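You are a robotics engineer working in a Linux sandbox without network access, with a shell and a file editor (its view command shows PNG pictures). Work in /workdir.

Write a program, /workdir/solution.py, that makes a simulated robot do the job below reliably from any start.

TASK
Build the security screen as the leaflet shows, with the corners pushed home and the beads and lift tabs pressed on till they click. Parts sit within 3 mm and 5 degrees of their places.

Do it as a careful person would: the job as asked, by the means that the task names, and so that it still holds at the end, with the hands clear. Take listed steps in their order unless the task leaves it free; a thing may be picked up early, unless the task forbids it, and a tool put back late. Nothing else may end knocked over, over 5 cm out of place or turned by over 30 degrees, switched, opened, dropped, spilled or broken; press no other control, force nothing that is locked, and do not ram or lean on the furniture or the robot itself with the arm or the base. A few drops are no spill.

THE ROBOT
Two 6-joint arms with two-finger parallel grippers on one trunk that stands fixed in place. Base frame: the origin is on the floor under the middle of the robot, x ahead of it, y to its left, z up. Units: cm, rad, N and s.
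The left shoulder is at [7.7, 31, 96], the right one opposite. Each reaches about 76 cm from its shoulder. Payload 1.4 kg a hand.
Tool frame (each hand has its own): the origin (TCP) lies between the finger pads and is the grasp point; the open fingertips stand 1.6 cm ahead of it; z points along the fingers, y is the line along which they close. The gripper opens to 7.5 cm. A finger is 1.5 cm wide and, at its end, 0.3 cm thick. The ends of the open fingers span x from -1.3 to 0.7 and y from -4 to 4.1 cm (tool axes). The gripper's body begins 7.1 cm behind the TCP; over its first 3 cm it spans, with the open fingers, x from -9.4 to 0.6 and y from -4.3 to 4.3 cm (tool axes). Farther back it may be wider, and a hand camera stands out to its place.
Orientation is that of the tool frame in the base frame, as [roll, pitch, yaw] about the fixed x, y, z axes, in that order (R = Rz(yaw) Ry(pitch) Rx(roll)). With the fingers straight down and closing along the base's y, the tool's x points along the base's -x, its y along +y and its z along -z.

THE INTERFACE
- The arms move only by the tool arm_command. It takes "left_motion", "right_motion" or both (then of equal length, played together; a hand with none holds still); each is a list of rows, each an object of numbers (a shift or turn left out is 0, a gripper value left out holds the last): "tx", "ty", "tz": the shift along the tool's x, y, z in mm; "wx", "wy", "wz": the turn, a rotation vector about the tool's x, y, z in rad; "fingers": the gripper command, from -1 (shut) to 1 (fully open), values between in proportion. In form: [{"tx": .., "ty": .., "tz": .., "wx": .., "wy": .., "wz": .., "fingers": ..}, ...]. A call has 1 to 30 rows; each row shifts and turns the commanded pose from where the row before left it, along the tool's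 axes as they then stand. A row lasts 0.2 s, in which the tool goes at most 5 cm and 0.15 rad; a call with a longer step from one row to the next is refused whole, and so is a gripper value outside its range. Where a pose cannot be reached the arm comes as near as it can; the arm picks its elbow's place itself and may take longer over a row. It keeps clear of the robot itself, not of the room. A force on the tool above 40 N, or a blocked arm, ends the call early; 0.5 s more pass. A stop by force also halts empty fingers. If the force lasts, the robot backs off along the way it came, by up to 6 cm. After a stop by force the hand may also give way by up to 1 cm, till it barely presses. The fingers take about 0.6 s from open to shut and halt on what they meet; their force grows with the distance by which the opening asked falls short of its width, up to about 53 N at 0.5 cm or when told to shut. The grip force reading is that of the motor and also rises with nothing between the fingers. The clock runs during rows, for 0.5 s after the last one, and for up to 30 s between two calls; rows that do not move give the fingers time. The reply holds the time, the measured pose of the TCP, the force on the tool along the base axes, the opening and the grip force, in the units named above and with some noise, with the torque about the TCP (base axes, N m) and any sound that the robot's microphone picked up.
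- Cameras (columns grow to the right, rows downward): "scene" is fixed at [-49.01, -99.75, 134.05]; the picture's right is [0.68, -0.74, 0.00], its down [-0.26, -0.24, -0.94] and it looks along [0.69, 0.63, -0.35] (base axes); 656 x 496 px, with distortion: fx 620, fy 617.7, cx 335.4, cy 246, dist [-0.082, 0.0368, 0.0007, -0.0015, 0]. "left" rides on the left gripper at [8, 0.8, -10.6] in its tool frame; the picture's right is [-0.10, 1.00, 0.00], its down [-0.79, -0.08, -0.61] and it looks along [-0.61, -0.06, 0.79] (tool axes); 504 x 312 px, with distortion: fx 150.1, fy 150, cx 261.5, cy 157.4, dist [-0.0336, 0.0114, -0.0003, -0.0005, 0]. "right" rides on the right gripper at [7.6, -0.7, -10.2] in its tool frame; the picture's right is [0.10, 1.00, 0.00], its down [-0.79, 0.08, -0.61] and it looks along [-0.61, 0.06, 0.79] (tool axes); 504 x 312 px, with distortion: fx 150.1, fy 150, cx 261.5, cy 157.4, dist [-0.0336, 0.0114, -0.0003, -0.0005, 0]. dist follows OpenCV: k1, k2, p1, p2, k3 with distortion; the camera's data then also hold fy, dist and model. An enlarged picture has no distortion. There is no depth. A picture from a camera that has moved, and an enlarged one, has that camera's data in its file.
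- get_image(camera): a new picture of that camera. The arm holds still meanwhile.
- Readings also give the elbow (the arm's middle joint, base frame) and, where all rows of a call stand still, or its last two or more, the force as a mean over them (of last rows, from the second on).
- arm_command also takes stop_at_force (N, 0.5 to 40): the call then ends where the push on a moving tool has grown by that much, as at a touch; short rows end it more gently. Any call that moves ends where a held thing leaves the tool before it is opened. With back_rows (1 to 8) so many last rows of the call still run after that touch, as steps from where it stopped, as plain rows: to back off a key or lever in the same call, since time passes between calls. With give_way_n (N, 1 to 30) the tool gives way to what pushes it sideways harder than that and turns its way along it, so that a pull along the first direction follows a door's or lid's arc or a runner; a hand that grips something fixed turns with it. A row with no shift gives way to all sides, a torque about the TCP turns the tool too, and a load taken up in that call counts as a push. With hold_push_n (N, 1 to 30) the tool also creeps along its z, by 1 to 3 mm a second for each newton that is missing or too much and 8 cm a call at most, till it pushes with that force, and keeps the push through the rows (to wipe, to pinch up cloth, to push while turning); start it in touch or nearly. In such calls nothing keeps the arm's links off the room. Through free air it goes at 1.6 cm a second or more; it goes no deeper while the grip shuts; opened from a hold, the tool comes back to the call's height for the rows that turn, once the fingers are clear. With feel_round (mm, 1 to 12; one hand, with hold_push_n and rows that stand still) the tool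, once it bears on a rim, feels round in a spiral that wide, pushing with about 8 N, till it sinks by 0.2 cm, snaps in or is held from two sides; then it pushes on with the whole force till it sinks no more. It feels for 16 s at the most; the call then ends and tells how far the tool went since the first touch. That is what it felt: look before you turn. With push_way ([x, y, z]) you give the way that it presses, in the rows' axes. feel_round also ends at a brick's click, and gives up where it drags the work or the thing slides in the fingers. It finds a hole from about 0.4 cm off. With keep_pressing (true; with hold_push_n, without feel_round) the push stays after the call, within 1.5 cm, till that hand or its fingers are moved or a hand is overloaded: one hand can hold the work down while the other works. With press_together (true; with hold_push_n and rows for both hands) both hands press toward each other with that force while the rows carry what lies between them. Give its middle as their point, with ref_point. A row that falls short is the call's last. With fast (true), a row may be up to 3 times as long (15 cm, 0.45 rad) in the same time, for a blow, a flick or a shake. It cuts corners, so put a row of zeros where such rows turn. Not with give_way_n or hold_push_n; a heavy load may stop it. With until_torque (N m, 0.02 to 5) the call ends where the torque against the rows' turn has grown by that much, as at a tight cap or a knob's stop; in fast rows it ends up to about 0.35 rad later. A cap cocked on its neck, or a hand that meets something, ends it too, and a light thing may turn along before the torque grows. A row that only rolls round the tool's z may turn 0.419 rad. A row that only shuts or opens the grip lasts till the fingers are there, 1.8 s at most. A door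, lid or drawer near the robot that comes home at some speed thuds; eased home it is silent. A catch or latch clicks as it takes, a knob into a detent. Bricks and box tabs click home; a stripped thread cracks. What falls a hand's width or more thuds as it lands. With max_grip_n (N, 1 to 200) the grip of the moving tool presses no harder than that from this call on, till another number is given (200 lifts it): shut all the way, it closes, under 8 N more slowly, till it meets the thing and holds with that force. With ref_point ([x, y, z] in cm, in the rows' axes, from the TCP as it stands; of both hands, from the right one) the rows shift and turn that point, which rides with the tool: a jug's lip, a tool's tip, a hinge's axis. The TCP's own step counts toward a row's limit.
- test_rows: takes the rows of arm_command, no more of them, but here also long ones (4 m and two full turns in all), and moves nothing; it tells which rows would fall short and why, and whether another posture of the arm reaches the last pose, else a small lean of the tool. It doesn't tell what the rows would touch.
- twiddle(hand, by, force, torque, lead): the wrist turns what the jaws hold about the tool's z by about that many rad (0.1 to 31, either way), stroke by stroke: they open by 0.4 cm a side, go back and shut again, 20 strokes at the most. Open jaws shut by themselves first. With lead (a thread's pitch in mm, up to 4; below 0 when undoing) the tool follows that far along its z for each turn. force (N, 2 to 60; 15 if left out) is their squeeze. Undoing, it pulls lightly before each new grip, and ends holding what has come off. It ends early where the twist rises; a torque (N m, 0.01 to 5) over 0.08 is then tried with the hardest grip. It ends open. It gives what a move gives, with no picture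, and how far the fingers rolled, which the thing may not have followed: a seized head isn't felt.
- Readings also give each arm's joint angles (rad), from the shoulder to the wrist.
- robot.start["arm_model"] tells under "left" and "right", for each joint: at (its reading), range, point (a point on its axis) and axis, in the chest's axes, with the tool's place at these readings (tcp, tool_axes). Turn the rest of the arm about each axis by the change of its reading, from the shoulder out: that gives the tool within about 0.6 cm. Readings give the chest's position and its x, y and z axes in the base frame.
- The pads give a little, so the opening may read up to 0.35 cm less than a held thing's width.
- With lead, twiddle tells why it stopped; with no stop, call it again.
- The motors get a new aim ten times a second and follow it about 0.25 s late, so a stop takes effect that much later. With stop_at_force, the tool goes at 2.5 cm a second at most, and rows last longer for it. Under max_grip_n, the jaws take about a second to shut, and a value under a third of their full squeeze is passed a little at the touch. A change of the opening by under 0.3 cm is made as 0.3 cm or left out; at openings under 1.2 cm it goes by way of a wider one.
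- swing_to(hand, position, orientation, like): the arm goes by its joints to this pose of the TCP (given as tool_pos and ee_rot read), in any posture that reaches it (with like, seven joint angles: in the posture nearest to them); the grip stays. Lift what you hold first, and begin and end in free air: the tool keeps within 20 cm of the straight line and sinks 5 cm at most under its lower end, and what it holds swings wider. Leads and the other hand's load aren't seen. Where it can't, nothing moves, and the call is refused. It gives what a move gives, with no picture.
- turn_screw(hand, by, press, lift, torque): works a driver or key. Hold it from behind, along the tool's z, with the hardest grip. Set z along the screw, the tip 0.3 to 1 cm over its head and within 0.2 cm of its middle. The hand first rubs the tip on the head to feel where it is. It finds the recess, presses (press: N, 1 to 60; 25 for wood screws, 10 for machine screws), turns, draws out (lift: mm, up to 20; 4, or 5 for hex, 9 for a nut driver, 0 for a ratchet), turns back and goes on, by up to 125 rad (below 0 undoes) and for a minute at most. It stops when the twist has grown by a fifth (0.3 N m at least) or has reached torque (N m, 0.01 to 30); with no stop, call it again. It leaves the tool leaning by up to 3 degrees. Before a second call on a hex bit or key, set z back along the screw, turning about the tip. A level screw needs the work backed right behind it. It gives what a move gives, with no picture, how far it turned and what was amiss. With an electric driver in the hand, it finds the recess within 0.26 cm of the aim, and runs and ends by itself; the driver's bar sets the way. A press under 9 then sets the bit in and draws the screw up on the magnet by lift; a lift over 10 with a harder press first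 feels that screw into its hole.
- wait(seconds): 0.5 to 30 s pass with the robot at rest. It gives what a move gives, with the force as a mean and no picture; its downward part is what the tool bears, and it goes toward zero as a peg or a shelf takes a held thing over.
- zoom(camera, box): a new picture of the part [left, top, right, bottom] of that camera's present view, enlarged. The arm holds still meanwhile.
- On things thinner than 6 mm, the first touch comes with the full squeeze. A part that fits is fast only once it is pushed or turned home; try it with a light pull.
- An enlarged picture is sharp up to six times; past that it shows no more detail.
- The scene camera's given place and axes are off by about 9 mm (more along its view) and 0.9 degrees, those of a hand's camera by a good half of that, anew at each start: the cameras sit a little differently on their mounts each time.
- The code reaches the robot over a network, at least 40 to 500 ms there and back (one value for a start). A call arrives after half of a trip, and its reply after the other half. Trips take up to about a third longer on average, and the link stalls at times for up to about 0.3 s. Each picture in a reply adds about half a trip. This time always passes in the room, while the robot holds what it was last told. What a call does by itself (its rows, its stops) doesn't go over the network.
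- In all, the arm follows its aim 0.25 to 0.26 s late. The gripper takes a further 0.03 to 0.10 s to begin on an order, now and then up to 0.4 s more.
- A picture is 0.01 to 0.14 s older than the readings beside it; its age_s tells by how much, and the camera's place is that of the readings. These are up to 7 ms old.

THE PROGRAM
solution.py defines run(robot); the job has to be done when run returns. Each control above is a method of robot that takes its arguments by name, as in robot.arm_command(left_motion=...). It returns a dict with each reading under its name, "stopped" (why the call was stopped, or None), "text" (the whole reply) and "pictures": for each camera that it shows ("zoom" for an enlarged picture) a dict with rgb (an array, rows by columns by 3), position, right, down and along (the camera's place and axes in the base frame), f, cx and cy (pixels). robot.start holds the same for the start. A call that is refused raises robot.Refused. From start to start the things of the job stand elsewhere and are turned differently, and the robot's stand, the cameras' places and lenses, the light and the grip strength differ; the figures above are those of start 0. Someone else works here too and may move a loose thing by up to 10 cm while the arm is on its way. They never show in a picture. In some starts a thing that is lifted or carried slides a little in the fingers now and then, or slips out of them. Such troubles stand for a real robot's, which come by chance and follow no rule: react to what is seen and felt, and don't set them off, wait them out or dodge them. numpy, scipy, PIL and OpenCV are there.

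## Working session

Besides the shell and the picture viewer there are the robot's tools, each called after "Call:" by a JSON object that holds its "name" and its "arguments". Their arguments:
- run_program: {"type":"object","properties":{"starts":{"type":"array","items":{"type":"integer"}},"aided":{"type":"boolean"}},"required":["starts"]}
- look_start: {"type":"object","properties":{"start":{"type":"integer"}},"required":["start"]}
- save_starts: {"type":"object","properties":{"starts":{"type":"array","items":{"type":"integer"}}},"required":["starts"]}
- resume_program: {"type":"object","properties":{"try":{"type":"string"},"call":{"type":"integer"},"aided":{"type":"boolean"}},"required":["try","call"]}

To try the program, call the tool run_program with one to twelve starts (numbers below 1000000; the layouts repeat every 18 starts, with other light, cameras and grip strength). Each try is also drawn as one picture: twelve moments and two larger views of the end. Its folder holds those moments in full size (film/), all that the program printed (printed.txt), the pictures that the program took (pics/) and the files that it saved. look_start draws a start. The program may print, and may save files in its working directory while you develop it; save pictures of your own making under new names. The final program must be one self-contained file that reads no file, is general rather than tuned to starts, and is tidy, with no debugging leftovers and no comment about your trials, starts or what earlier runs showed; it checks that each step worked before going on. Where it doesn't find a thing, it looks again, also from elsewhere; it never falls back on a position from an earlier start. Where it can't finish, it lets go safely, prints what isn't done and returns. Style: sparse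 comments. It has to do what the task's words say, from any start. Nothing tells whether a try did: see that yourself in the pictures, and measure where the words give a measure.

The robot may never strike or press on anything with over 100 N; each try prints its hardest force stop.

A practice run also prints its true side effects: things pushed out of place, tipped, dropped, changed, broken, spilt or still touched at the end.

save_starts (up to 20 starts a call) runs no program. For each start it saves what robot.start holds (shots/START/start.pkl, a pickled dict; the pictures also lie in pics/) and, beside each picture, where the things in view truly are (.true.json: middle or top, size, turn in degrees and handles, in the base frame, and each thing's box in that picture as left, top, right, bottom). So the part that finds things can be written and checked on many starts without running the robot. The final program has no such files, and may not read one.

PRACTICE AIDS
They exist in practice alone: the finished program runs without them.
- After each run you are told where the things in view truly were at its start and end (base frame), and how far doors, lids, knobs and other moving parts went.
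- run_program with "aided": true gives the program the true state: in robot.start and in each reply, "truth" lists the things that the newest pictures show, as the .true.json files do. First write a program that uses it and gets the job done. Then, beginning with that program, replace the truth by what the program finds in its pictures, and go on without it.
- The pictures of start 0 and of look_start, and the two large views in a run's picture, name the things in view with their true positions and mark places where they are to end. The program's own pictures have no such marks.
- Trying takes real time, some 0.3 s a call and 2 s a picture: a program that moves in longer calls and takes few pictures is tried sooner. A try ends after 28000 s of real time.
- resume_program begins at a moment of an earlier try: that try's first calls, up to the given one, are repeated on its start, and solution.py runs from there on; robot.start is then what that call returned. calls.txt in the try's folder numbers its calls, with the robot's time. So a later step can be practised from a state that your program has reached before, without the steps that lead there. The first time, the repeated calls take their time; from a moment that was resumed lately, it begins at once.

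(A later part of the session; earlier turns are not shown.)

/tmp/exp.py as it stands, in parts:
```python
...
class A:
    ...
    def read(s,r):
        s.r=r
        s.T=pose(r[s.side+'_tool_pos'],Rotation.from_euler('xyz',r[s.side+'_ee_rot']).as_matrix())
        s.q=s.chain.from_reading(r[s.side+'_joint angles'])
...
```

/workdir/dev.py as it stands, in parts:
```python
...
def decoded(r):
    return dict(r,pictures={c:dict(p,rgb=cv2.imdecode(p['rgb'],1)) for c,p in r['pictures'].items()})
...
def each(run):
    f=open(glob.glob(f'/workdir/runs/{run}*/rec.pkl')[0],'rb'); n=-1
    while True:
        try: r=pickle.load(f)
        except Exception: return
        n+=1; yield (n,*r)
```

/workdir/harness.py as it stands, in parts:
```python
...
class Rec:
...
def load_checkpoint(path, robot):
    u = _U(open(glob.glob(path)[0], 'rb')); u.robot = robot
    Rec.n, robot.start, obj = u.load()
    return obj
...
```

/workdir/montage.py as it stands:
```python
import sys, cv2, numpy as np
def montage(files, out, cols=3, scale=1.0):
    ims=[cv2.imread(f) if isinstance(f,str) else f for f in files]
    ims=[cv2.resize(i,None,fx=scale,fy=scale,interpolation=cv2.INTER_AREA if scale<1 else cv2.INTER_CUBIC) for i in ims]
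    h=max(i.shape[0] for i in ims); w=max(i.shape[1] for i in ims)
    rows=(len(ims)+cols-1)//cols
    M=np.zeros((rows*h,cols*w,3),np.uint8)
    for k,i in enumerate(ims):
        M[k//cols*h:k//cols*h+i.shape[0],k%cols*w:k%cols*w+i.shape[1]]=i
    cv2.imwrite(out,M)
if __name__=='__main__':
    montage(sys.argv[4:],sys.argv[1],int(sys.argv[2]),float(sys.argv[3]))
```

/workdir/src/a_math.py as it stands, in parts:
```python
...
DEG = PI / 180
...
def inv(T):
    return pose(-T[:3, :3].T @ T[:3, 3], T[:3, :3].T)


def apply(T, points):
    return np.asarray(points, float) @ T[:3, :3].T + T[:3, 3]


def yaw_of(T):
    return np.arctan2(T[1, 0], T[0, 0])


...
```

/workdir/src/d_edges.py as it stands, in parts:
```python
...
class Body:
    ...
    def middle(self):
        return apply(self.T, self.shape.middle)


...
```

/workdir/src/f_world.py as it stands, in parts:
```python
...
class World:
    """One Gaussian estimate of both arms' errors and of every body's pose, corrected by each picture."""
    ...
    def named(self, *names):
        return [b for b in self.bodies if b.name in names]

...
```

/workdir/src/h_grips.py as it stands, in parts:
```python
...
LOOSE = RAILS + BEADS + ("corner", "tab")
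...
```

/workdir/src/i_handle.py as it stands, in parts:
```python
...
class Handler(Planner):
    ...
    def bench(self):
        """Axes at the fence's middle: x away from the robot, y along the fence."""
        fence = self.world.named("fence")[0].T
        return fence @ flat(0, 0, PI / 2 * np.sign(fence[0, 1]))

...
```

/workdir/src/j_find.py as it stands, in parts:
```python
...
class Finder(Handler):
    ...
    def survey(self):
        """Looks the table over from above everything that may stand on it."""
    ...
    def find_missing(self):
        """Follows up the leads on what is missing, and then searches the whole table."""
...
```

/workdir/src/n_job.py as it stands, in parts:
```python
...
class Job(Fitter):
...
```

```bash
cd /workdir && tools/lg 029_start55 0 40 "identify" 130 | grep fence; n=$(grep -m1 '<fence' runs/029_start55/log.txt | tr -d '[' | awk '{printf "%04d",$1}'); O=runs/029_start55/ov; python3 montage.py v/a.png 3 1.0 $O/${n}_id.jpg $O/0086_id.jpg $O/0094_id.jpg; grep -ho "<fence \[[^]]*\]" runs/02*/log.txt | sed -E 's/<fence \[ *//; s/\]//' | awk '{printf "(%s %s) ",$1,$2}'; python3 - <<'E'
exec(open('dev.py').read())
class R: pass
print()
for p in sorted(glob.glob('runs/02[79]*/ck/*found*')):
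    j=load_checkpoint(p,R()); w=j.world
    print(p[14:16],j.bench[:2,3].round(1),round(yaw_of(j.bench)/DEG,1),[apply(inv(j.bench),b.middle)[:2].round() for b in w.named('leaflet','stand')], apply(inv(j.bench),np.mean([b.middle for b in w.named(*LOOSE)],0))[:2].round())
E
```

```text
[26 27] identify ['fence'] [37.2 71.03] -> [<fence [36.4 68.8]>]
(36.3 1.8) (35.7 7.1) (35.9 2.6) (35.8 12.2) (35.4 -7.9) (40.1 -7.9) (40.6 -2.9) (40.5 6.9) (34.7 11.6) (39.7 -3.5) (40.5 1.7) (35.1 6.9) (34.5 6.7) (41.4 2.4) (35.7 -3.) (40.4 2.) (30.8 -3.3) (41.6 -3.1) (36.4 68.8) (35.3 1.8) (35.1 7.1) (35.7 2.3) (35.8 12.3) (35.4 -7.8) (40.6 1.9) (40.2 -7.8) (35.1 12.) (41.7 -2.7) (40.8 1.8) (35.1 6.9) 
49 [35.1  7.1] -0.1 [array([ 45., -10.]), array([  6., -42.])] [10.  5.]
50 [40.2  2.2] 0.2 [array([47.,  3.]), array([ 15., -40.])] [11.  5.]
51 [35.2 -3.1] 0.2 [array([46., -9.]), array([ 21., -43.])] [10.  3.]
52 [40.1  2. ] 0.2 [array([43., -3.]), array([ 14., -41.])] [11. -0.]
53 [30.2 -2.9] 0.0 [array([38., -3.]), array([ 14., -44.])] [9. 5.]
54 [40.3 -3.1] 0.6 [array([ 19., -36.]), array([45., -8.])] [9. 4.]
55 [37.4 70.3] 89.4 [array([-55., -50.]), array([-103.,  -13.])] [-60. -12.]
56 [35.1  2. ] 0.2 [array([  8., -41.]), array([40., -6.])] [13.  2.]
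57 [35.2  7.1] 0.1 [array([45., -7.]), array([ 17., -44.])] [10.  6.]
58 [35.1  2.2] -0.1 [array([ 10., -38.]), array([45., -8.])] [9. 4.]
59 [35.3 12. ] -0.1 [array([45.,  3.]), array([  4., -42.])] [ 5. 10.]
60 [35.2 -7.9] -0.2 [array([46., -5.]), array([ 21., -41.])] [12. -2.]
61 [40.2  1.9] 0.1 [array([ 13., -42.]), array([44., -9.])] [10.  2.]
62 [40.2 -8. ] -0.2 [array([44., 10.]), array([ 10., -40.])] [ 7. -0.]
63 [35.2 12.1] 0.1 [array([46., -4.]), array([ 16., -44.])] [10.  6.]
64 [40.2 -3.2] -0.0 [array([44.,  2.]), array([  3., -44.])] [9. 4.]
65 [40.2  2.1] -0.1 [array([47., -2.]), array([  5., -40.])] [8. 4.]
66 [35.2  7.2] -0.1 [array([47.,  6.]), array([  5., -42.])] [8. 5.]
```

View /workdir/v/a.png

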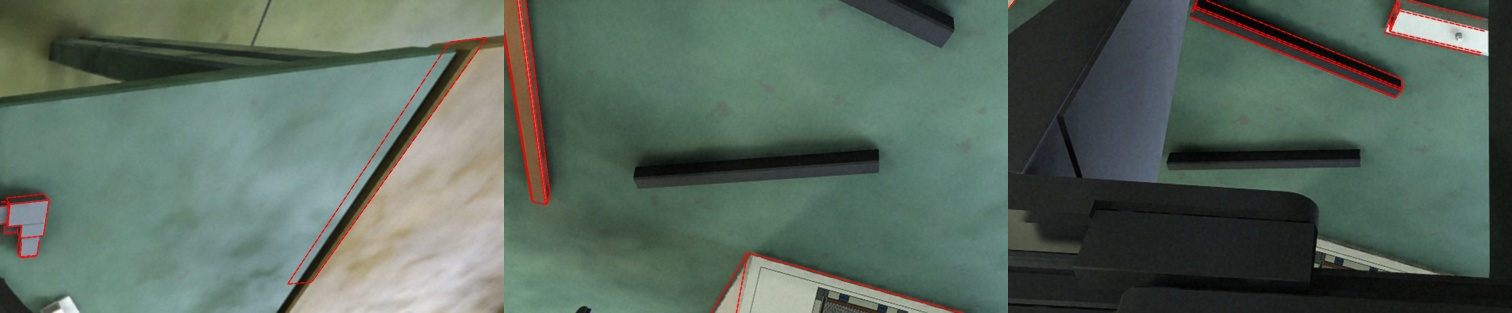

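```bash
cd /workdir && sed -n 179,251p src/f_world.py; grep -n "imencode" harness.py; cat > tools/replay.py <<'E'
exec(open('/workdir/dev.py').read())
class Diverged(Exception): pass
class Replay:
    Refused=RuntimeError
    def __init__(s,run,last=1e9): s.it=each(run); s.start=decoded(next(s.it)[3]); s.last=s.start; s.end=last; Rec.n=0
    def __getattr__(s,name):
        if name.startswith('_'): raise AttributeError(name)
        def f(**k):
            n,nm,kk,r=next(s.it); Rec.n=n
            if nm!=name or n>s.end: raise Diverged(n)
            s.last=r
            return decoded(r)
        return f
E
cat > /tmp/t.py <<'E'
exec(open('/workdir/tools/replay.py').read())
_T=Trial
def Trial(*a):
    if 'bead' in a[3].name: print(Rec.n,a[3].name[:5],'m %.0f s %.2f f %.2f'%a[:3],a[3].middle[:2].round(1),round(yaw_of(a[3].T)/DEG))
    return _T(*a)
j=Job(World(Replay('029_start55',95)))
try: j.survey(); j.find_missing()
except Diverged as e: print(e)
E
python3 /tmp/t.py
```

```text
    def fit(self, hand, pictures, bodies=None, screens=None):
        self.age()
        bodies = self.bodies if bodies is None else bodies
        screens = self.screens(hand) if screens is None else screens
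        state = self.state()
        sensitivity = {h: h.sensitivity() for h in self.hands if h is hand or h.held}
        step, identity = np.zeros(len(self.cov)), np.eye(len(self.cov))
        for stage in ((1.3, 1.0, 0.8, 0.6), (0.45, 0.33, 0.25, 0.18), (0.12, 0.06, 0, 0)):
            found = []
            for picture in pictures:
                matches = Matches(picture, hand.camera, bodies, screens).project(hand.camera)
                J = self.jacobian(hand, matches, sensitivity)
                spread = np.clip(np.sqrt(np.abs((J @ self.cov * J).sum(1))), 2, 25)
                found.append((matches.search(int(min(2.2 * stage[0] * spread.max(initial=0), 45)) + 4), J, spread))
            for share in stage:
                H, g = np.zeros_like(self.cov), np.zeros(len(self.cov))
                for matches, J, spread in found:
                    blur = np.maximum(matches.project(hand.camera).floor, share * spread)
                    off, support = matches.residuals(blur)
                    weight = support * matches.weight / blur ** 2 * (2 if share else 1)
                    H += J.T @ (J * weight[:, None])
                    g += J.T @ (weight * off)
                step = self.cov @ np.linalg.solve(identity + H @ self.cov, g + H @ step)
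                self.correct(state, step)
        cov = np.linalg.solve(identity + self.cov @ H, self.cov)
        self.cov = (cov + cov.T) / 2

    def agreement(self, hand, pictures, bodies):
        """How far (0 to 1) the pictures bear out the bodies' edges in the worst direction, how much edge they
        should show, and the weight of the evidence."""
        screens = [b for b in self.bodies if b not in bodies] + self.screens(hand)
        seen, borne, amount, evidence = np.zeros((3, 3)), np.zeros((3, 3)), 0.0, 0.0
        centre = pose(np.mean([b.middle for b in bodies], axis=0))
        size = max(norm(b.points - centre[:3, 3]).max() for b in bodies)
        for picture in pictures:
            matches = Matches(picture, hand.camera, bodies, screens).search(5).project(hand.camera)
            support = matches.residuals(matches.floor)[1]
            J = matches.twist_gain(centre)[:, [0, 1, 5]] / norm(matches.gain)[:, None] * [1, 1, 2 / size]
            weight = matches.weight * (matches.outline | (support > 0.5))
            seen += J.T @ (J * weight[:, None])
            borne += J.T @ (J * (weight * support)[:, None])
            amount += weight.sum()
            evidence += matches.weight @ (support - 0.15 - 0.25 * matches.outline)
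        mean = np.trace(borne) / (np.trace(seen) + 1e-6)
        worst = np.linalg.eigvals(np.linalg.solve(seen + 0.5 * np.eye(3), borne + 0.5 * mean * np.eye(3))).real.min()
        return worst, amount, evidence

    def strays(self, hand):
        """The bodies of which the last wide picture shows little where it should show their outline."""
        matches = Matches(self.pictures[0], hand.camera, self.bodies, self.screens(hand) + [ROBOT])
        support = matches.search(5).project(hand.camera).residuals(np.hypot(matches.floor, 0.2 * norm(matches.gain)))[1]
        weight = matches.weight * matches.outline * (unit(hand.camera[:3, 3] - matches.world)[:, 2] > 0.55)
        shown, due = (np.bincount(matches.owner, weight * share, len(self.bodies)) for share in (support, 1))
        return [body for body, some, most in zip(self.bodies, shown, due) if some < 0.35 * most - 0.6]

    def refit(self, hand, bodies, spread, lying):
        """Fits the last pictures again with more freedom for those bodies, and keeps the better result."""
        saved, before = self.saved(), self.agreement(hand, self.pictures, bodies)[2]
        self.doubt(bodies, spread, spread / 6, lying)
        self.fit(hand, self.pictures)
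        if self.agreement(hand, self.pictures, bodies)[2] < before:
            self.restore(saved)

    def calibrate_camera(self, hand):
        """Finds the camera's place on the hand from the outline of the fingers."""
        for width, most in ((3.0, 1.0), (3.0, 2.0), (5.0, 3.6), (OPEN, 3.6)):
            if abs(hand.width - width) > 0.3:
                hand.set_width(width)
            fingers = [Body("finger", cover.rel, FINGERS[s], hand) for s, cover in zip((-1, 1), hand.covers)]
            cuff = Body("cuff", np.eye(4), Shape(box((-10, 1), (-8, 8), (-9, -3.2), False)), hand)
            self.pictures = [self.shoot(hand, apply(hand.T, [(0, 0, 0)]), most)]
            self.fit(hand, self.pictures, fingers, [cuff])

14:        r = dict(r); r['pictures'] = {c: dict(p, rgb=cv2.imencode('.png', p['rgb'], [cv2.IMWRITE_PNG_COMPRESSION, 1])[1]) for c, p in r.get('pictures', {}).items()}
68 brown m 1263 s 0.83 f 1.00 [ 63.9 -23. ] 3
69 black m 390 s 0.81 f 0.97 [ 44.6 -46.8] 11
76 short m 50 s 0.31 f 0.97 [ 52.5 -10.6] -95
76 black m 30 s 0.31 f 0.93 [52.7 -8.5] -95
76 black m 2 s 0.13 f 0.80 [ 52. -13.] -97
80 short m 32 s 0.39 f 0.87 [ 52.4 -11.8] -95
80 black m 27 s 0.37 f 0.82 [52.6 -9.5] -95
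80 black m 32 s 0.51 f 0.78 [ 52.2 -14.3] -95
85 short m 102 s 0.45 f 1.00 [52.6 -9.6] 84
85 black m 6 s 0.32 f 0.81 [ 51.9 -11.9] 81
85 black m 59 s 0.43 f 0.97 [52.9 -7.4] 85
86 short m 158 s 0.45 f 0.93 [65.3 -8.4] -64
86 black m 28 s 0.35 f 0.67 [64.1 -6.2] -64
86 black m 33 s 0.29 f 0.80 [ 66.3 -10.6] -64
90 short m 166 s 0.84 f 0.98 [52.6 -9.6] 85
90 black m 18 s 0.40 f 0.91 [ 51.9 -11.9] 82
90 black m 68 s 0.60 f 0.97 [52.8 -7.3] 85
94 short m 129 s 0.58 f 0.98 [65.8 -8.3] -68
94 black m 32 s 0.24 f 0.75 [64.7 -5.4] -64
94 black m 120 s 0.53 f 0.98 [ 66.7 -10.4] -67
96
```

```bash
cd /workdir && wc -l src/*.py && ls && cat build.sh && ls tools runs* 2>/dev/null | head -60
```

```text
    81 src/a_math.py
    72 src/b_kin.py
   133 src/c_shapes.py
   182 src/d_edges.py
   220 src/e_hand.py
   251 src/f_world.py
   196 src/g_plan.py
    61 src/h_grips.py
   293 src/i_handle.py
   209 src/j_find.py
   274 src/k_build.py
   267 src/l_mesh.py
   173 src/m_trim.py
   104 src/n_job.py
  2516 total
ba.py
build.sh
dev.py
dims.py
ed.py
exp
exp_base.py
fingfit.py
harness.py
kinfit.py
mock.py
montage.py
old
ov
pics
plot.py
res.sh
runs
shots
solution.py
src
start0
stiff.py
sv.py
sv_err.pkl
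tools
v
#!/bin/bash
# usage: build.sh [extra files...]   (no args: the final program)
cd /workdir && cat src/*.py "$@" > solution.py
runs:
002_start0
003_start1
004_start1
005_start0
005_start1
005_start4
006_start1
007_start12
008_start4
009_start4
010_start4
011_start4
012_start4
013_start4
014_start4
015_start4
016_start4
017_start4
018_start4
019_start4
020_start4
021_start4
022_start4
023_start4
024_start18
024_start19
024_start20
024_start21
024_start22
024_start23
024_start24
024_start25
024_start26
024_start27
024_start28
024_start29
025_start38
025_start39
025_start40
025_start41
025_start42
025_start44
026_start36
026_start37
026_start45
026_start46
026_start47
026_start48
027_start49
027_start50
027_start51
027_start52
027_start53
027_start54
028_start50
028_start53
029_start55
029_start56
029_start57
```

```bash
cd /workdir && cat src/k_build.py src/n_job.py
```

```text
# ---------------------------------------------------------------- the screen

# For each seat, in the leaflet's order: the part, its pose in the screen's axes (x along the studded rail,
# y towards the top rail), and the seat that it hangs on.
Seat = namedtuple("Seat", "part place anchor")
WIDE, TALL = LONG / 2 + SHOULDER, SHORT / 2 + SHOULDER
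SEATS = {
    "bottom rail": Seat("studded rail", flat(0, -TALL, 0), None),
    "bottom left corner": Seat("corner", flat(-WIDE, -TALL, 0), "bottom rail"),
    "bottom right corner": Seat("corner", flat(WIDE, -TALL, PI / 2), "bottom rail"),
    "left rail": Seat("short rail", flat(-WIDE, 0, -PI / 2), "bottom left corner"),
    "right rail": Seat("short rail", flat(WIDE, 0, PI / 2), "bottom right corner"),
    "top rail": Seat("top rail", flat(0, TALL, PI), "right rail"),
    "top left corner": Seat("corner", flat(-WIDE, TALL, -PI / 2), "top rail"),
    "top right corner": Seat("corner", flat(WIDE, TALL, PI), "top rail"),
    "mesh": Seat("mesh", flat(0, 0, 0, LEDGE), "bottom rail"),
    "left bead": Seat("short bead", flat(1.6 - WIDE, 0, -PI / 2, 0.45), "left rail"),
    "right bead": Seat("short bead", flat(WIDE - 1.6, 0, PI / 2, 0.45), "right rail"),
    "bottom bead": Seat("brown bead", flat(0, 1.6 - TALL, 0, 0.45), "bottom rail"),
    "top bead": Seat("black bead", flat(0, TALL - 1.6, PI, 0.45), "top rail"),
    "left tab": Seat("tab", flat(-STUD, -TALL, 0, HEIGHT), "bottom rail"),
    "right tab": Seat("tab", flat(STUD, -TALL, 0, HEIGHT), "bottom rail"),
}
SIDES = [seat for seat in SEATS if "rail" in seat]
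CORNERS = [seat for seat in SEATS if "corner" in seat]
JOINTS = [(corner, rail) for corner in CORNERS for rail in SIDES if rail.split()[0] in corner]
OPPOSITE = dict(zip(SIDES, SIDES[::-1]))
RUN_UP = TANG + 0.8
TRIM = np.array([1.8, 1.8, 0.6, 0.09, 0.09, 0.05])


def joint_axes(corner, rail):
    """In the screen's axes: the origin at the tang's root, x along the tang."""
    start = SEATS[corner].place[:2, 3]
    way = unit(SEATS[rail].place[:2, 3] - start)
    return flat(*(start + SHOULDER * way), np.arctan2(way[1], way[0]), HEIGHT / 2)


def joints_across(rail):
    """The joints between a rail's two corners and the rails that run across it."""
    return [(corner, other) for corner, other in JOINTS if other != rail and (corner, rail) in JOINTS]


class Builder(Finder):
    @property
    def site(self):
        x, y = self.bench[:2, 3]
        return flat(max(x + 1.5, 40), y + 29, -PI / 2, TOP)

    @property
    def reserved(self):
        return apply(self.site, grid((-17, 18), (-11, 14)))

    def screen(self, seat="bottom rail"):
        """The screen's axes, as the part in that seat has them."""
        return self.parts[seat].T @ inv(SEATS[seat].place) if seat else self.site

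    def seat_of(self, seat):
        return self.screen(SEATS[seat].anchor) @ SEATS[seat].place

    def fasten(self, seat):
        self.world.place(self.parts[seat], self.seat_of(seat), self.parts[SEATS[seat].anchor])

    def done(self, seat):
        return seat in self.parts and self.parts[seat].fast

    def play(self, corner, rail):
        """The gap at a joint, how far the tube's mouth lies to the side of the tang's axis, and the angle."""
        axes = joint_axes(corner, rail)
        mouth = inv(self.screen(corner) @ axes) @ self.screen(rail) @ axes
        return np.array([*mouth[:2, 3], yaw_of(mouth)])

    def engaged(self, joint):
        return set(joint) <= set(self.parts) and (abs(self.play(*joint)) < (TANG - 0.4, 0.5, 0.2)).all()

    def skew(self):
        """How far the top corners are from lying square above the bottom ones."""
        a, b, c, d = (self.parts[seat].T[:3, 3] for seat in CORNERS)
        return (c + d - a - b) @ unit(b + d - a - c) / 2

    def unsettle(self, shift, turn):
        """Allows for the frame's parts having slid, as far as their joints let them."""
        plays = {joint: self.play(*joint) for joint in JOINTS if self.engaged(joint)}
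        self.world.loosen([b for b in self.parts.values() if b.parent is None], shift, turn)
        for joint, (gap, _, angle) in plays.items():
            self.world.tie([self.parts[seat] for seat in joint], lambda: self.play(*joint),
                           (max(gap, 0), 0, 0.7 * angle), (1.5 * shift, 0.04, 0.025))

    def outline(self, seats):
        return np.vstack([around(self.parts[seat].middle, 3.5) for seat in seats])

    def view_frame(self, shift=0.2):
        """Measures all that is built, from above."""
        hand, corners = self.world.left, [seat for seat in CORNERS if seat in self.parts]
        self.vantage(hand, np.vstack([part.points for part in self.parts.values()]))
        self.unsettle(shift, shift / 12)
        self.inspect(hand, [self.parts[s] for s in SIDES + CORNERS if s in self.parts], *[self.outline([seat]) for seat in corners])

    def spare(self, seat, near):
        loose = [b for b in self.world.named(SEATS[seat].part) if b not in self.parts.values()]
        return min(loose, key=lambda b: cKDTree(near[:, :2]).query(b.middle[:2])[0]
                   + 3 * cKDTree(self.reserved[:, :2]).query(b.middle[:2])[0] - 300 * b.T[2, 2])

    def lay_rail(self, seat):
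        if seat in self.parts:
            return
        rail = self.world.named(SEATS[seat].part)[0]
        screen = self.site if seat == "bottom rail" else self.screen() @ pose(RUN_UP * Y_AXIS)
        goal = screen @ SEATS[seat].place
        area = self.footprint(rail, goal)
        if seat == "top rail":
            area = np.vstack([area, apply(self.screen(), grid((-10, 11), (-7, 12)))[:, :2]])
        self.clear(area, [rail, *self.parts.values()])
        hand, goal = self.take(rail, [goal], hands=[self.world.left])
        self.put(hand, goal)
        self.parts[seat] = rail

    def fit_corner(self, seat):
        joint = seat, SEATS[seat].anchor
        way = joint_axes(*joint)[:3, 0]
        free_tang = X_AXIS if SEATS[seat].place[:3, 1] @ way > 0.5 else Y_AXIS
        self.join(seat, joint[1], way, joint, lambda corner: corner_grips(corner, free_tang), 0.13)

    def fit_side(self, seat):
        places = -SEATS[seat].place[1, 0] * np.array([2, 0, 4])
        self.join(seat, "bottom rail", -Y_AXIS, (SEATS[seat].anchor, seat),
                  lambda rail: [g for rank, x in enumerate(places) for g in rail_grips(rail, x, 0.3 * rank)], 0.6)

    def join(self, seat, onto, way, joint, grips_on, within):
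        """Makes one joint; once the part is joined at its other end too, square_up sees to it."""

        def grips(part):
            """Those with the camera over the joint are better."""
            return [Grip(g.rel, g.width, g.cost - (SEATS[seat].place @ g.rel)[:3, 0] @ way) for g in grips_on(part)]

        for _ in range(4):
            if seat not in self.parts:
                self.line_up(seat, onto, way, grips)
            elif self.engaged(joint) and (self.play(*joint)[0] < within or all(self.engaged(j) for j in JOINTS if seat in j)):
                return
            else:
                self.seize(self.parts[seat], grips(self.parts[seat]))
            self.slide_on(seat, [onto], way, [joint])
        raise Failed("the %s does not go home" % seat)

    def fit_top(self):
        """Swings the side rails until their mouths are as far apart as the tangs, and slides the top on."""
        hand, joints = self.world.left, joints_across("top rail")
        if all(self.engaged(joint) for joint in joints):
            return
        for _ in range(4):
            self.view_frame()
            if (max(self.play(corner, "top rail")[0] for corner, _ in joints) > 0.25
                    or not all(self.engaged(joint) for joint in JOINTS if joint not in joints)):
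                raise Failed("a joint has come open")
            spread = self.play(*joints[1])[1] - self.play(*joints[0])[1] - 0.05
            if abs(spread) < 0.17 or any(self.engaged(joint) for joint in joints):
                break
            turns = {"left rail": -spread / (SHORT - 1), "right rail": spread / (SHORT - 1)}
            seat = min(turns, key=lambda s: abs(yaw_of(inv(self.screen()) @ self.screen(s)) + turns[s]))
            rail, mouth = self.parts[seat], SEATS[seat].place[1, 0]
            self.seize(rail, rail_grips(rail, 4.5 * mouth))
            pivot = pose(-mouth * (SHORT / 2 - 1) * X_AXIS)
            hand.settle(rail.T @ pivot @ flat(0, 0, turns[seat].clip(-0.03, 0.03)) @ inv(rail.rel @ pivot), 0.04, 4)
            self.release(hand)
        self.push_in("top rail")
        if not all(self.engaged(joint) for joint in joints):
            raise Failed("the top does not go on")

    def seize(self, part, grips):
        """Grips a part of the frame where it lies."""
        grip = self.best_way(part, self.world.left, grips, [part.T], list(self.parts.values()))[1]
        if not grip:
            raise Failed("the %s can't be gripped where it lies" % part.name)
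        self.pick(self.world.left, part, grip, 0)

    def push_in(self, seat):
        """Pushes a rail, with its two corners, squarely towards the opposite one until that gives way too."""
        hand, rail, joints = self.world.left, self.parts[seat], joints_across(seat)
        way, bead = SEATS[seat].place[:3, 1], self.parts.get(seat.replace("rail", "bead"))
        rail.riders = [self.parts[corner] for corner, _ in joints]
        self.seize(rail, grips_at(rail, (0, 0.58, 0), Y_AXIS, TUBE + 1.15, 0.65) if bead
                   else grips_at(rail, (0, 0, 0), Y_AXIS, TUBE, 0.65 if "mesh" in self.parts else 0.45))
        plays = np.array([self.play(*joint) for joint in joints])
        if plays[:, 0].min() > TANG + 0.1 and abs(plays[:, 1].mean()) > 0.2:
            # Dragged along the table, the rail would leave a corner behind.
            goal = shifted(hand.T, plays[:, 1].mean() * np.cross(UP, rail.T[:3, 1]))
            for T in (raised(hand.T, 0.7), raised(goal, 0.7), goal):
                hand.line(T, 0.4)
            hand.settle(goal, 0.08, 3)
        self.vantage(self.world.right, self.outline(CORNERS))
        beyond = max(self.play(*joint)[0] for joint in joints_across(OPPOSITE[seat]))
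        beyond += 0.15 + abs(self.skew()) * all(self.engaged(joint) for joint in joints)
        self.slide_on(seat, [other for _, other in joints], way, joints, beyond)

    def square_up(self):
        if self.world.right.held or "mesh" in self.parts and not self.done("mesh"):
            return
        for _ in range(7):
            self.view_frame()
            if not all(self.engaged(joint) for joint in JOINTS):
                raise Failed("a joint has come open")
            gaps = {seat: max(self.play(*joint)[0] for joint in joints_across(seat)) for seat in SIDES}
            if max(gaps.values()) < 0.1 and abs(self.skew()) < 0.13:
                return
            homeward = (inv(self.screen()) @ self.site)[:3, 3].clip(-2, 2)
            self.push_in(max(SIDES, key=lambda s: max(gaps[s], 0.7 * gaps[OPPOSITE[s]], 0.08)
                             + 0.01 * SEATS[s].place[:3, 1] @ homeward))
        raise Failed("the frame does not close")

    def line_up(self, seat, onto, way, grips_on):
        """Sets a part down a run-up short of its seat, and grips it anew so that it lies flat."""
        hand = self.world.left

        def at(gap):
            return self.screen(onto) @ shifted(SEATS[seat].place, -gap * way)

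        area = np.vstack([apply(at(gap), SHAPES[SEATS[seat].part].dots) for gap in (0, RUN_UP)])
        part = self.spare(seat, area)
        self.clear(area, [part, *self.parts.values()])
        self.take(part, [at(RUN_UP)], hands=[hand], grips=self.usable(hand, grips_on(part), at(0), [part]))
        self.unsettle(0.15, 0.015)
        self.bring(hand, at(RUN_UP), others=[self.parts[SEATS[seat].anchor]])
        self.lower(hand, at(RUN_UP))
        self.release(hand)
        self.parts[seat] = part
        self.seize(part, grips_on(part))

    def slide_on(self, seat, onto, way, joints, beyond=0.0):
        """Slides the held part home along the table, watching how the loose parts ahead of it give way."""
        world, hand, part = self.world, self.world.left, self.parts[seat]
        watched = [self.parts[s] for s in joints[0]] if len(joints) == 1 else [part]
        trim, start = between(hand.reading_for(hand.T), hand.command), hand.T
        gaps, moved, waits, wiggle = np.array([self.play(*joint)[0] for joint in joints]), 0.0, 0, 0
        allowed, extra = gaps.max() + 1.5, beyond
        for step in range(30):
            self.unsettle(0.05 + 0.35 * abs(moved) * (gaps.min() < TANG + 0.5), 0.008)
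            world.loosen(part.group, 0.04, 0.004)
            if len(joints) > 1:
                world.look(world.right, self.outline(CORNERS), self.outline(CORNERS[1::2]), wide=step == 0)
            spots = np.vstack([around((self.screen(joint[0]) @ joint_axes(*joint))[:3, 3], 6) for joint in joints])
            self.inspect(hand, watched, spots, wide=step == 0)
            plays = np.array([self.play(*joint) for joint in joints])
            last_gaps, gaps, (gap, offset) = gaps, plays[:, 0], plays[:, :2].mean(0)
            beyond -= moved * (last_gaps.max() < 0.15)
            if gaps.max() < (0.1 if last_gaps.max() < 0.15 and step else 0.035) and beyond <= 0:
                break
            screen = nudged(self.screen(onto[0]), between(self.screen(onto[0]), self.screen(onto[-1])) / 2)
            ahead = screen[:3, :3] @ way
            if between(start, hand.T)[:3] @ ahead + gaps.max() > allowed + extra * (gaps.max() < TANG - 0.4):
                break
            side = np.cross(UP, ahead)
            miss = between(hand.T, screen @ SEATS[seat].place @ inv(part.rel))
            free = np.clip(gap - 0.7, 0, 1)
            miss[:3] = miss[2] * UP + (free * offset + (1 - free) * (len(joints) == 1) * miss[:3] @ side) * side
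            stride = 0.3 if gap > TANG - 0.5 else np.clip(gap + 0.08 + beyond / 2, 0.15, 0.6)
            if gaps.min() > TANG + 0.45 or gaps.min() > TANG - 0.15 and abs(offset) > 0.25:
                stride = gaps.min() - TANG - 0.25
            elif gaps.min() > TANG and abs(offset) > 0.07 and waits < 4:
                stride, waits = 0, waits + 1
            stuck = moved > 0.08 and gap < TANG + 0.2 and ((last_gaps - gaps < 0.4 * moved) & (gaps > 0.1)).any()
            wiggle = (-np.sign(wiggle) or 1) * stuck * (len(joints) == 1 or gap > 1)
            last, aim = hand.T, nudged(hand.T, miss + np.r_[stride * ahead + 0.08 * wiggle * side, np.zeros(3)])
            aim = nudged(aim, np.r_[np.zeros(3), 0.012 * wiggle * (len(joints) == 1) * UP])
            hand.ramp(nudged(hand.reading_for(aim), trim), 0.25)
            lag = between(hand.T, aim)
            lag[2] = max(lag[2], -0.04 * (hand.push[2] + 1.5))
            trim = np.clip(trim + 0.6 * lag, -TRIM, TRIM)
            moved = between(last, hand.T)[:3] @ ahead
        hand.line(hand.T)
        self.unsettle(0.2, 0.015)
        self.release(hand, others=[b for b in watched if b is not part])


# ---------------------------------------------------------------- the job

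class Job(Fitter):
    def empty(self, hand):
        """Lays down what the hand holds, unless it is the mesh, and lifts the hand clear."""
        world, body = self.world, hand.held
        if body:
            if hand.width < hand.grip_width - 0.5:
                hand.held = None
                for member in set(body.group) & set(world.bodies):
                    world.forget(member)
            elif body.name == "mesh":
                hand.line(raised(hand.T, max(0, TOP + 7 - body.points[:, 2].min())), 0.6)
            else:
                if body.points[:, 2].min() > TOP + 0.3:
                    self.set_aside(hand)
                hand.set_width(hand.width + 1.2)
                world.let_go(hand)
        if hand.T[2, 3] < TOP + 5:
            hand.line(raised(hand.T), 1.0)

    def review(self):
        """Tells from where the parts lie which seats are taken."""
        self.parts = {}
        for seat, (name, _, anchor) in SEATS.items():
            for body in self.world.named(name):
                if seat not in self.parts and body not in self.parts.values() and anchor in [None, *self.parts]:
                    self.parts[seat], body.riders = body, []
                    if not self.seated(seat):
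                        del self.parts[seat]
                    elif body.fast:
                        self.fasten(seat)

    def seated(self, seat):
        """Whether a part is in its seat, or lined up in front of it."""
        part, anchor = self.parts[seat], SEATS[seat].anchor
        for joint in {(seat, anchor), (anchor, seat)} & set(JOINTS):
            return self.engaged(joint) or (abs(self.play(*joint) - (RUN_UP, 0, 0)) < (1.2, 0.8, 0.15)).all()
        turns = FLIPS if seat == "mesh" else [flat(0, 0, turn) for turn in (0, PI * (seat not in SIDES))]
        misses = np.array([between(self.seat_of(seat), part.T @ turn) for turn in turns]).reshape(-1, 2, 3)
        return (norm(misses) < (8 if seat == "bottom rail" else 5.5 if seat == "top rail" else 1.5, 0.3)).all(1).any()

    def recover(self):
        for hand in self.world.hands:
            self.empty(hand)
        self.find_missing()
        self.review()
        if self.parts and not self.world.right.held:
            self.view_frame(0.5)
            self.review()

    def steps(self):
        return [(self.lay_rail, "bottom rail"), *[(self.fit_corner, seat) for seat in CORNERS[:2]],
                (self.fit_side, "left rail"), (self.fit_side, "right rail"),
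                (self.lay_rail, "top rail"), *[(self.fit_corner, seat) for seat in CORNERS[2:]],
                (self.fit_top,), (self.square_up,), (self.lay_mesh,), (self.seat_mesh,), (self.square_up,),
                *[(self.fit_bead, seat) for seat in SEATS if "bead" in seat],
                (self.fit_tab, "left tab"), (self.fit_tab, "right tab"), (self.square_up,)]

    def perform(self, step, *seat):
        self.find_missing()
        step(*seat)

    def work(self):
        """Goes through the steps; after a mishap it takes stock and goes on with what is left."""
        mishaps = Counter()
        while sum(mishaps.values()) < 25 and max(mishaps.values(), default=0) < 8:
            step = None
            try:
                if mishaps:
                    self.recover()
                else:
                    self.survey()
                for step in self.steps():
                    self.perform(*step)
                return True
            except Failed as mishap:
                print("Taking stock, since %s." % mishap)
                mishaps[step] += 1
        return False

    def withdraw(self, hand):
        self.empty(hand)
        if hand.held:
            self.bring(hand, self.mesh_home, 6.5)
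            self.lower(hand, self.mesh_home)
            hand.set_width(3.0)
            self.world.place(hand.held, self.mesh_home)
            hand.held = None
            hand.line(raised(hand.T, 13))
        self.park(hand)


def run(robot):
    cv2.setNumThreads(1)
    job = Job(World(robot))
    built = job.work()
    for hand in job.world.hands:
        with suppress(Failed):
            job.withdraw(hand)
    missing = [seat for seat in SEATS if seat not in job.parts or seat not in SIDES + CORNERS and not job.done(seat)]
    print("The screen is built." if built else "Not done: " + (", ".join(missing) or "pushing the corners home"))
```

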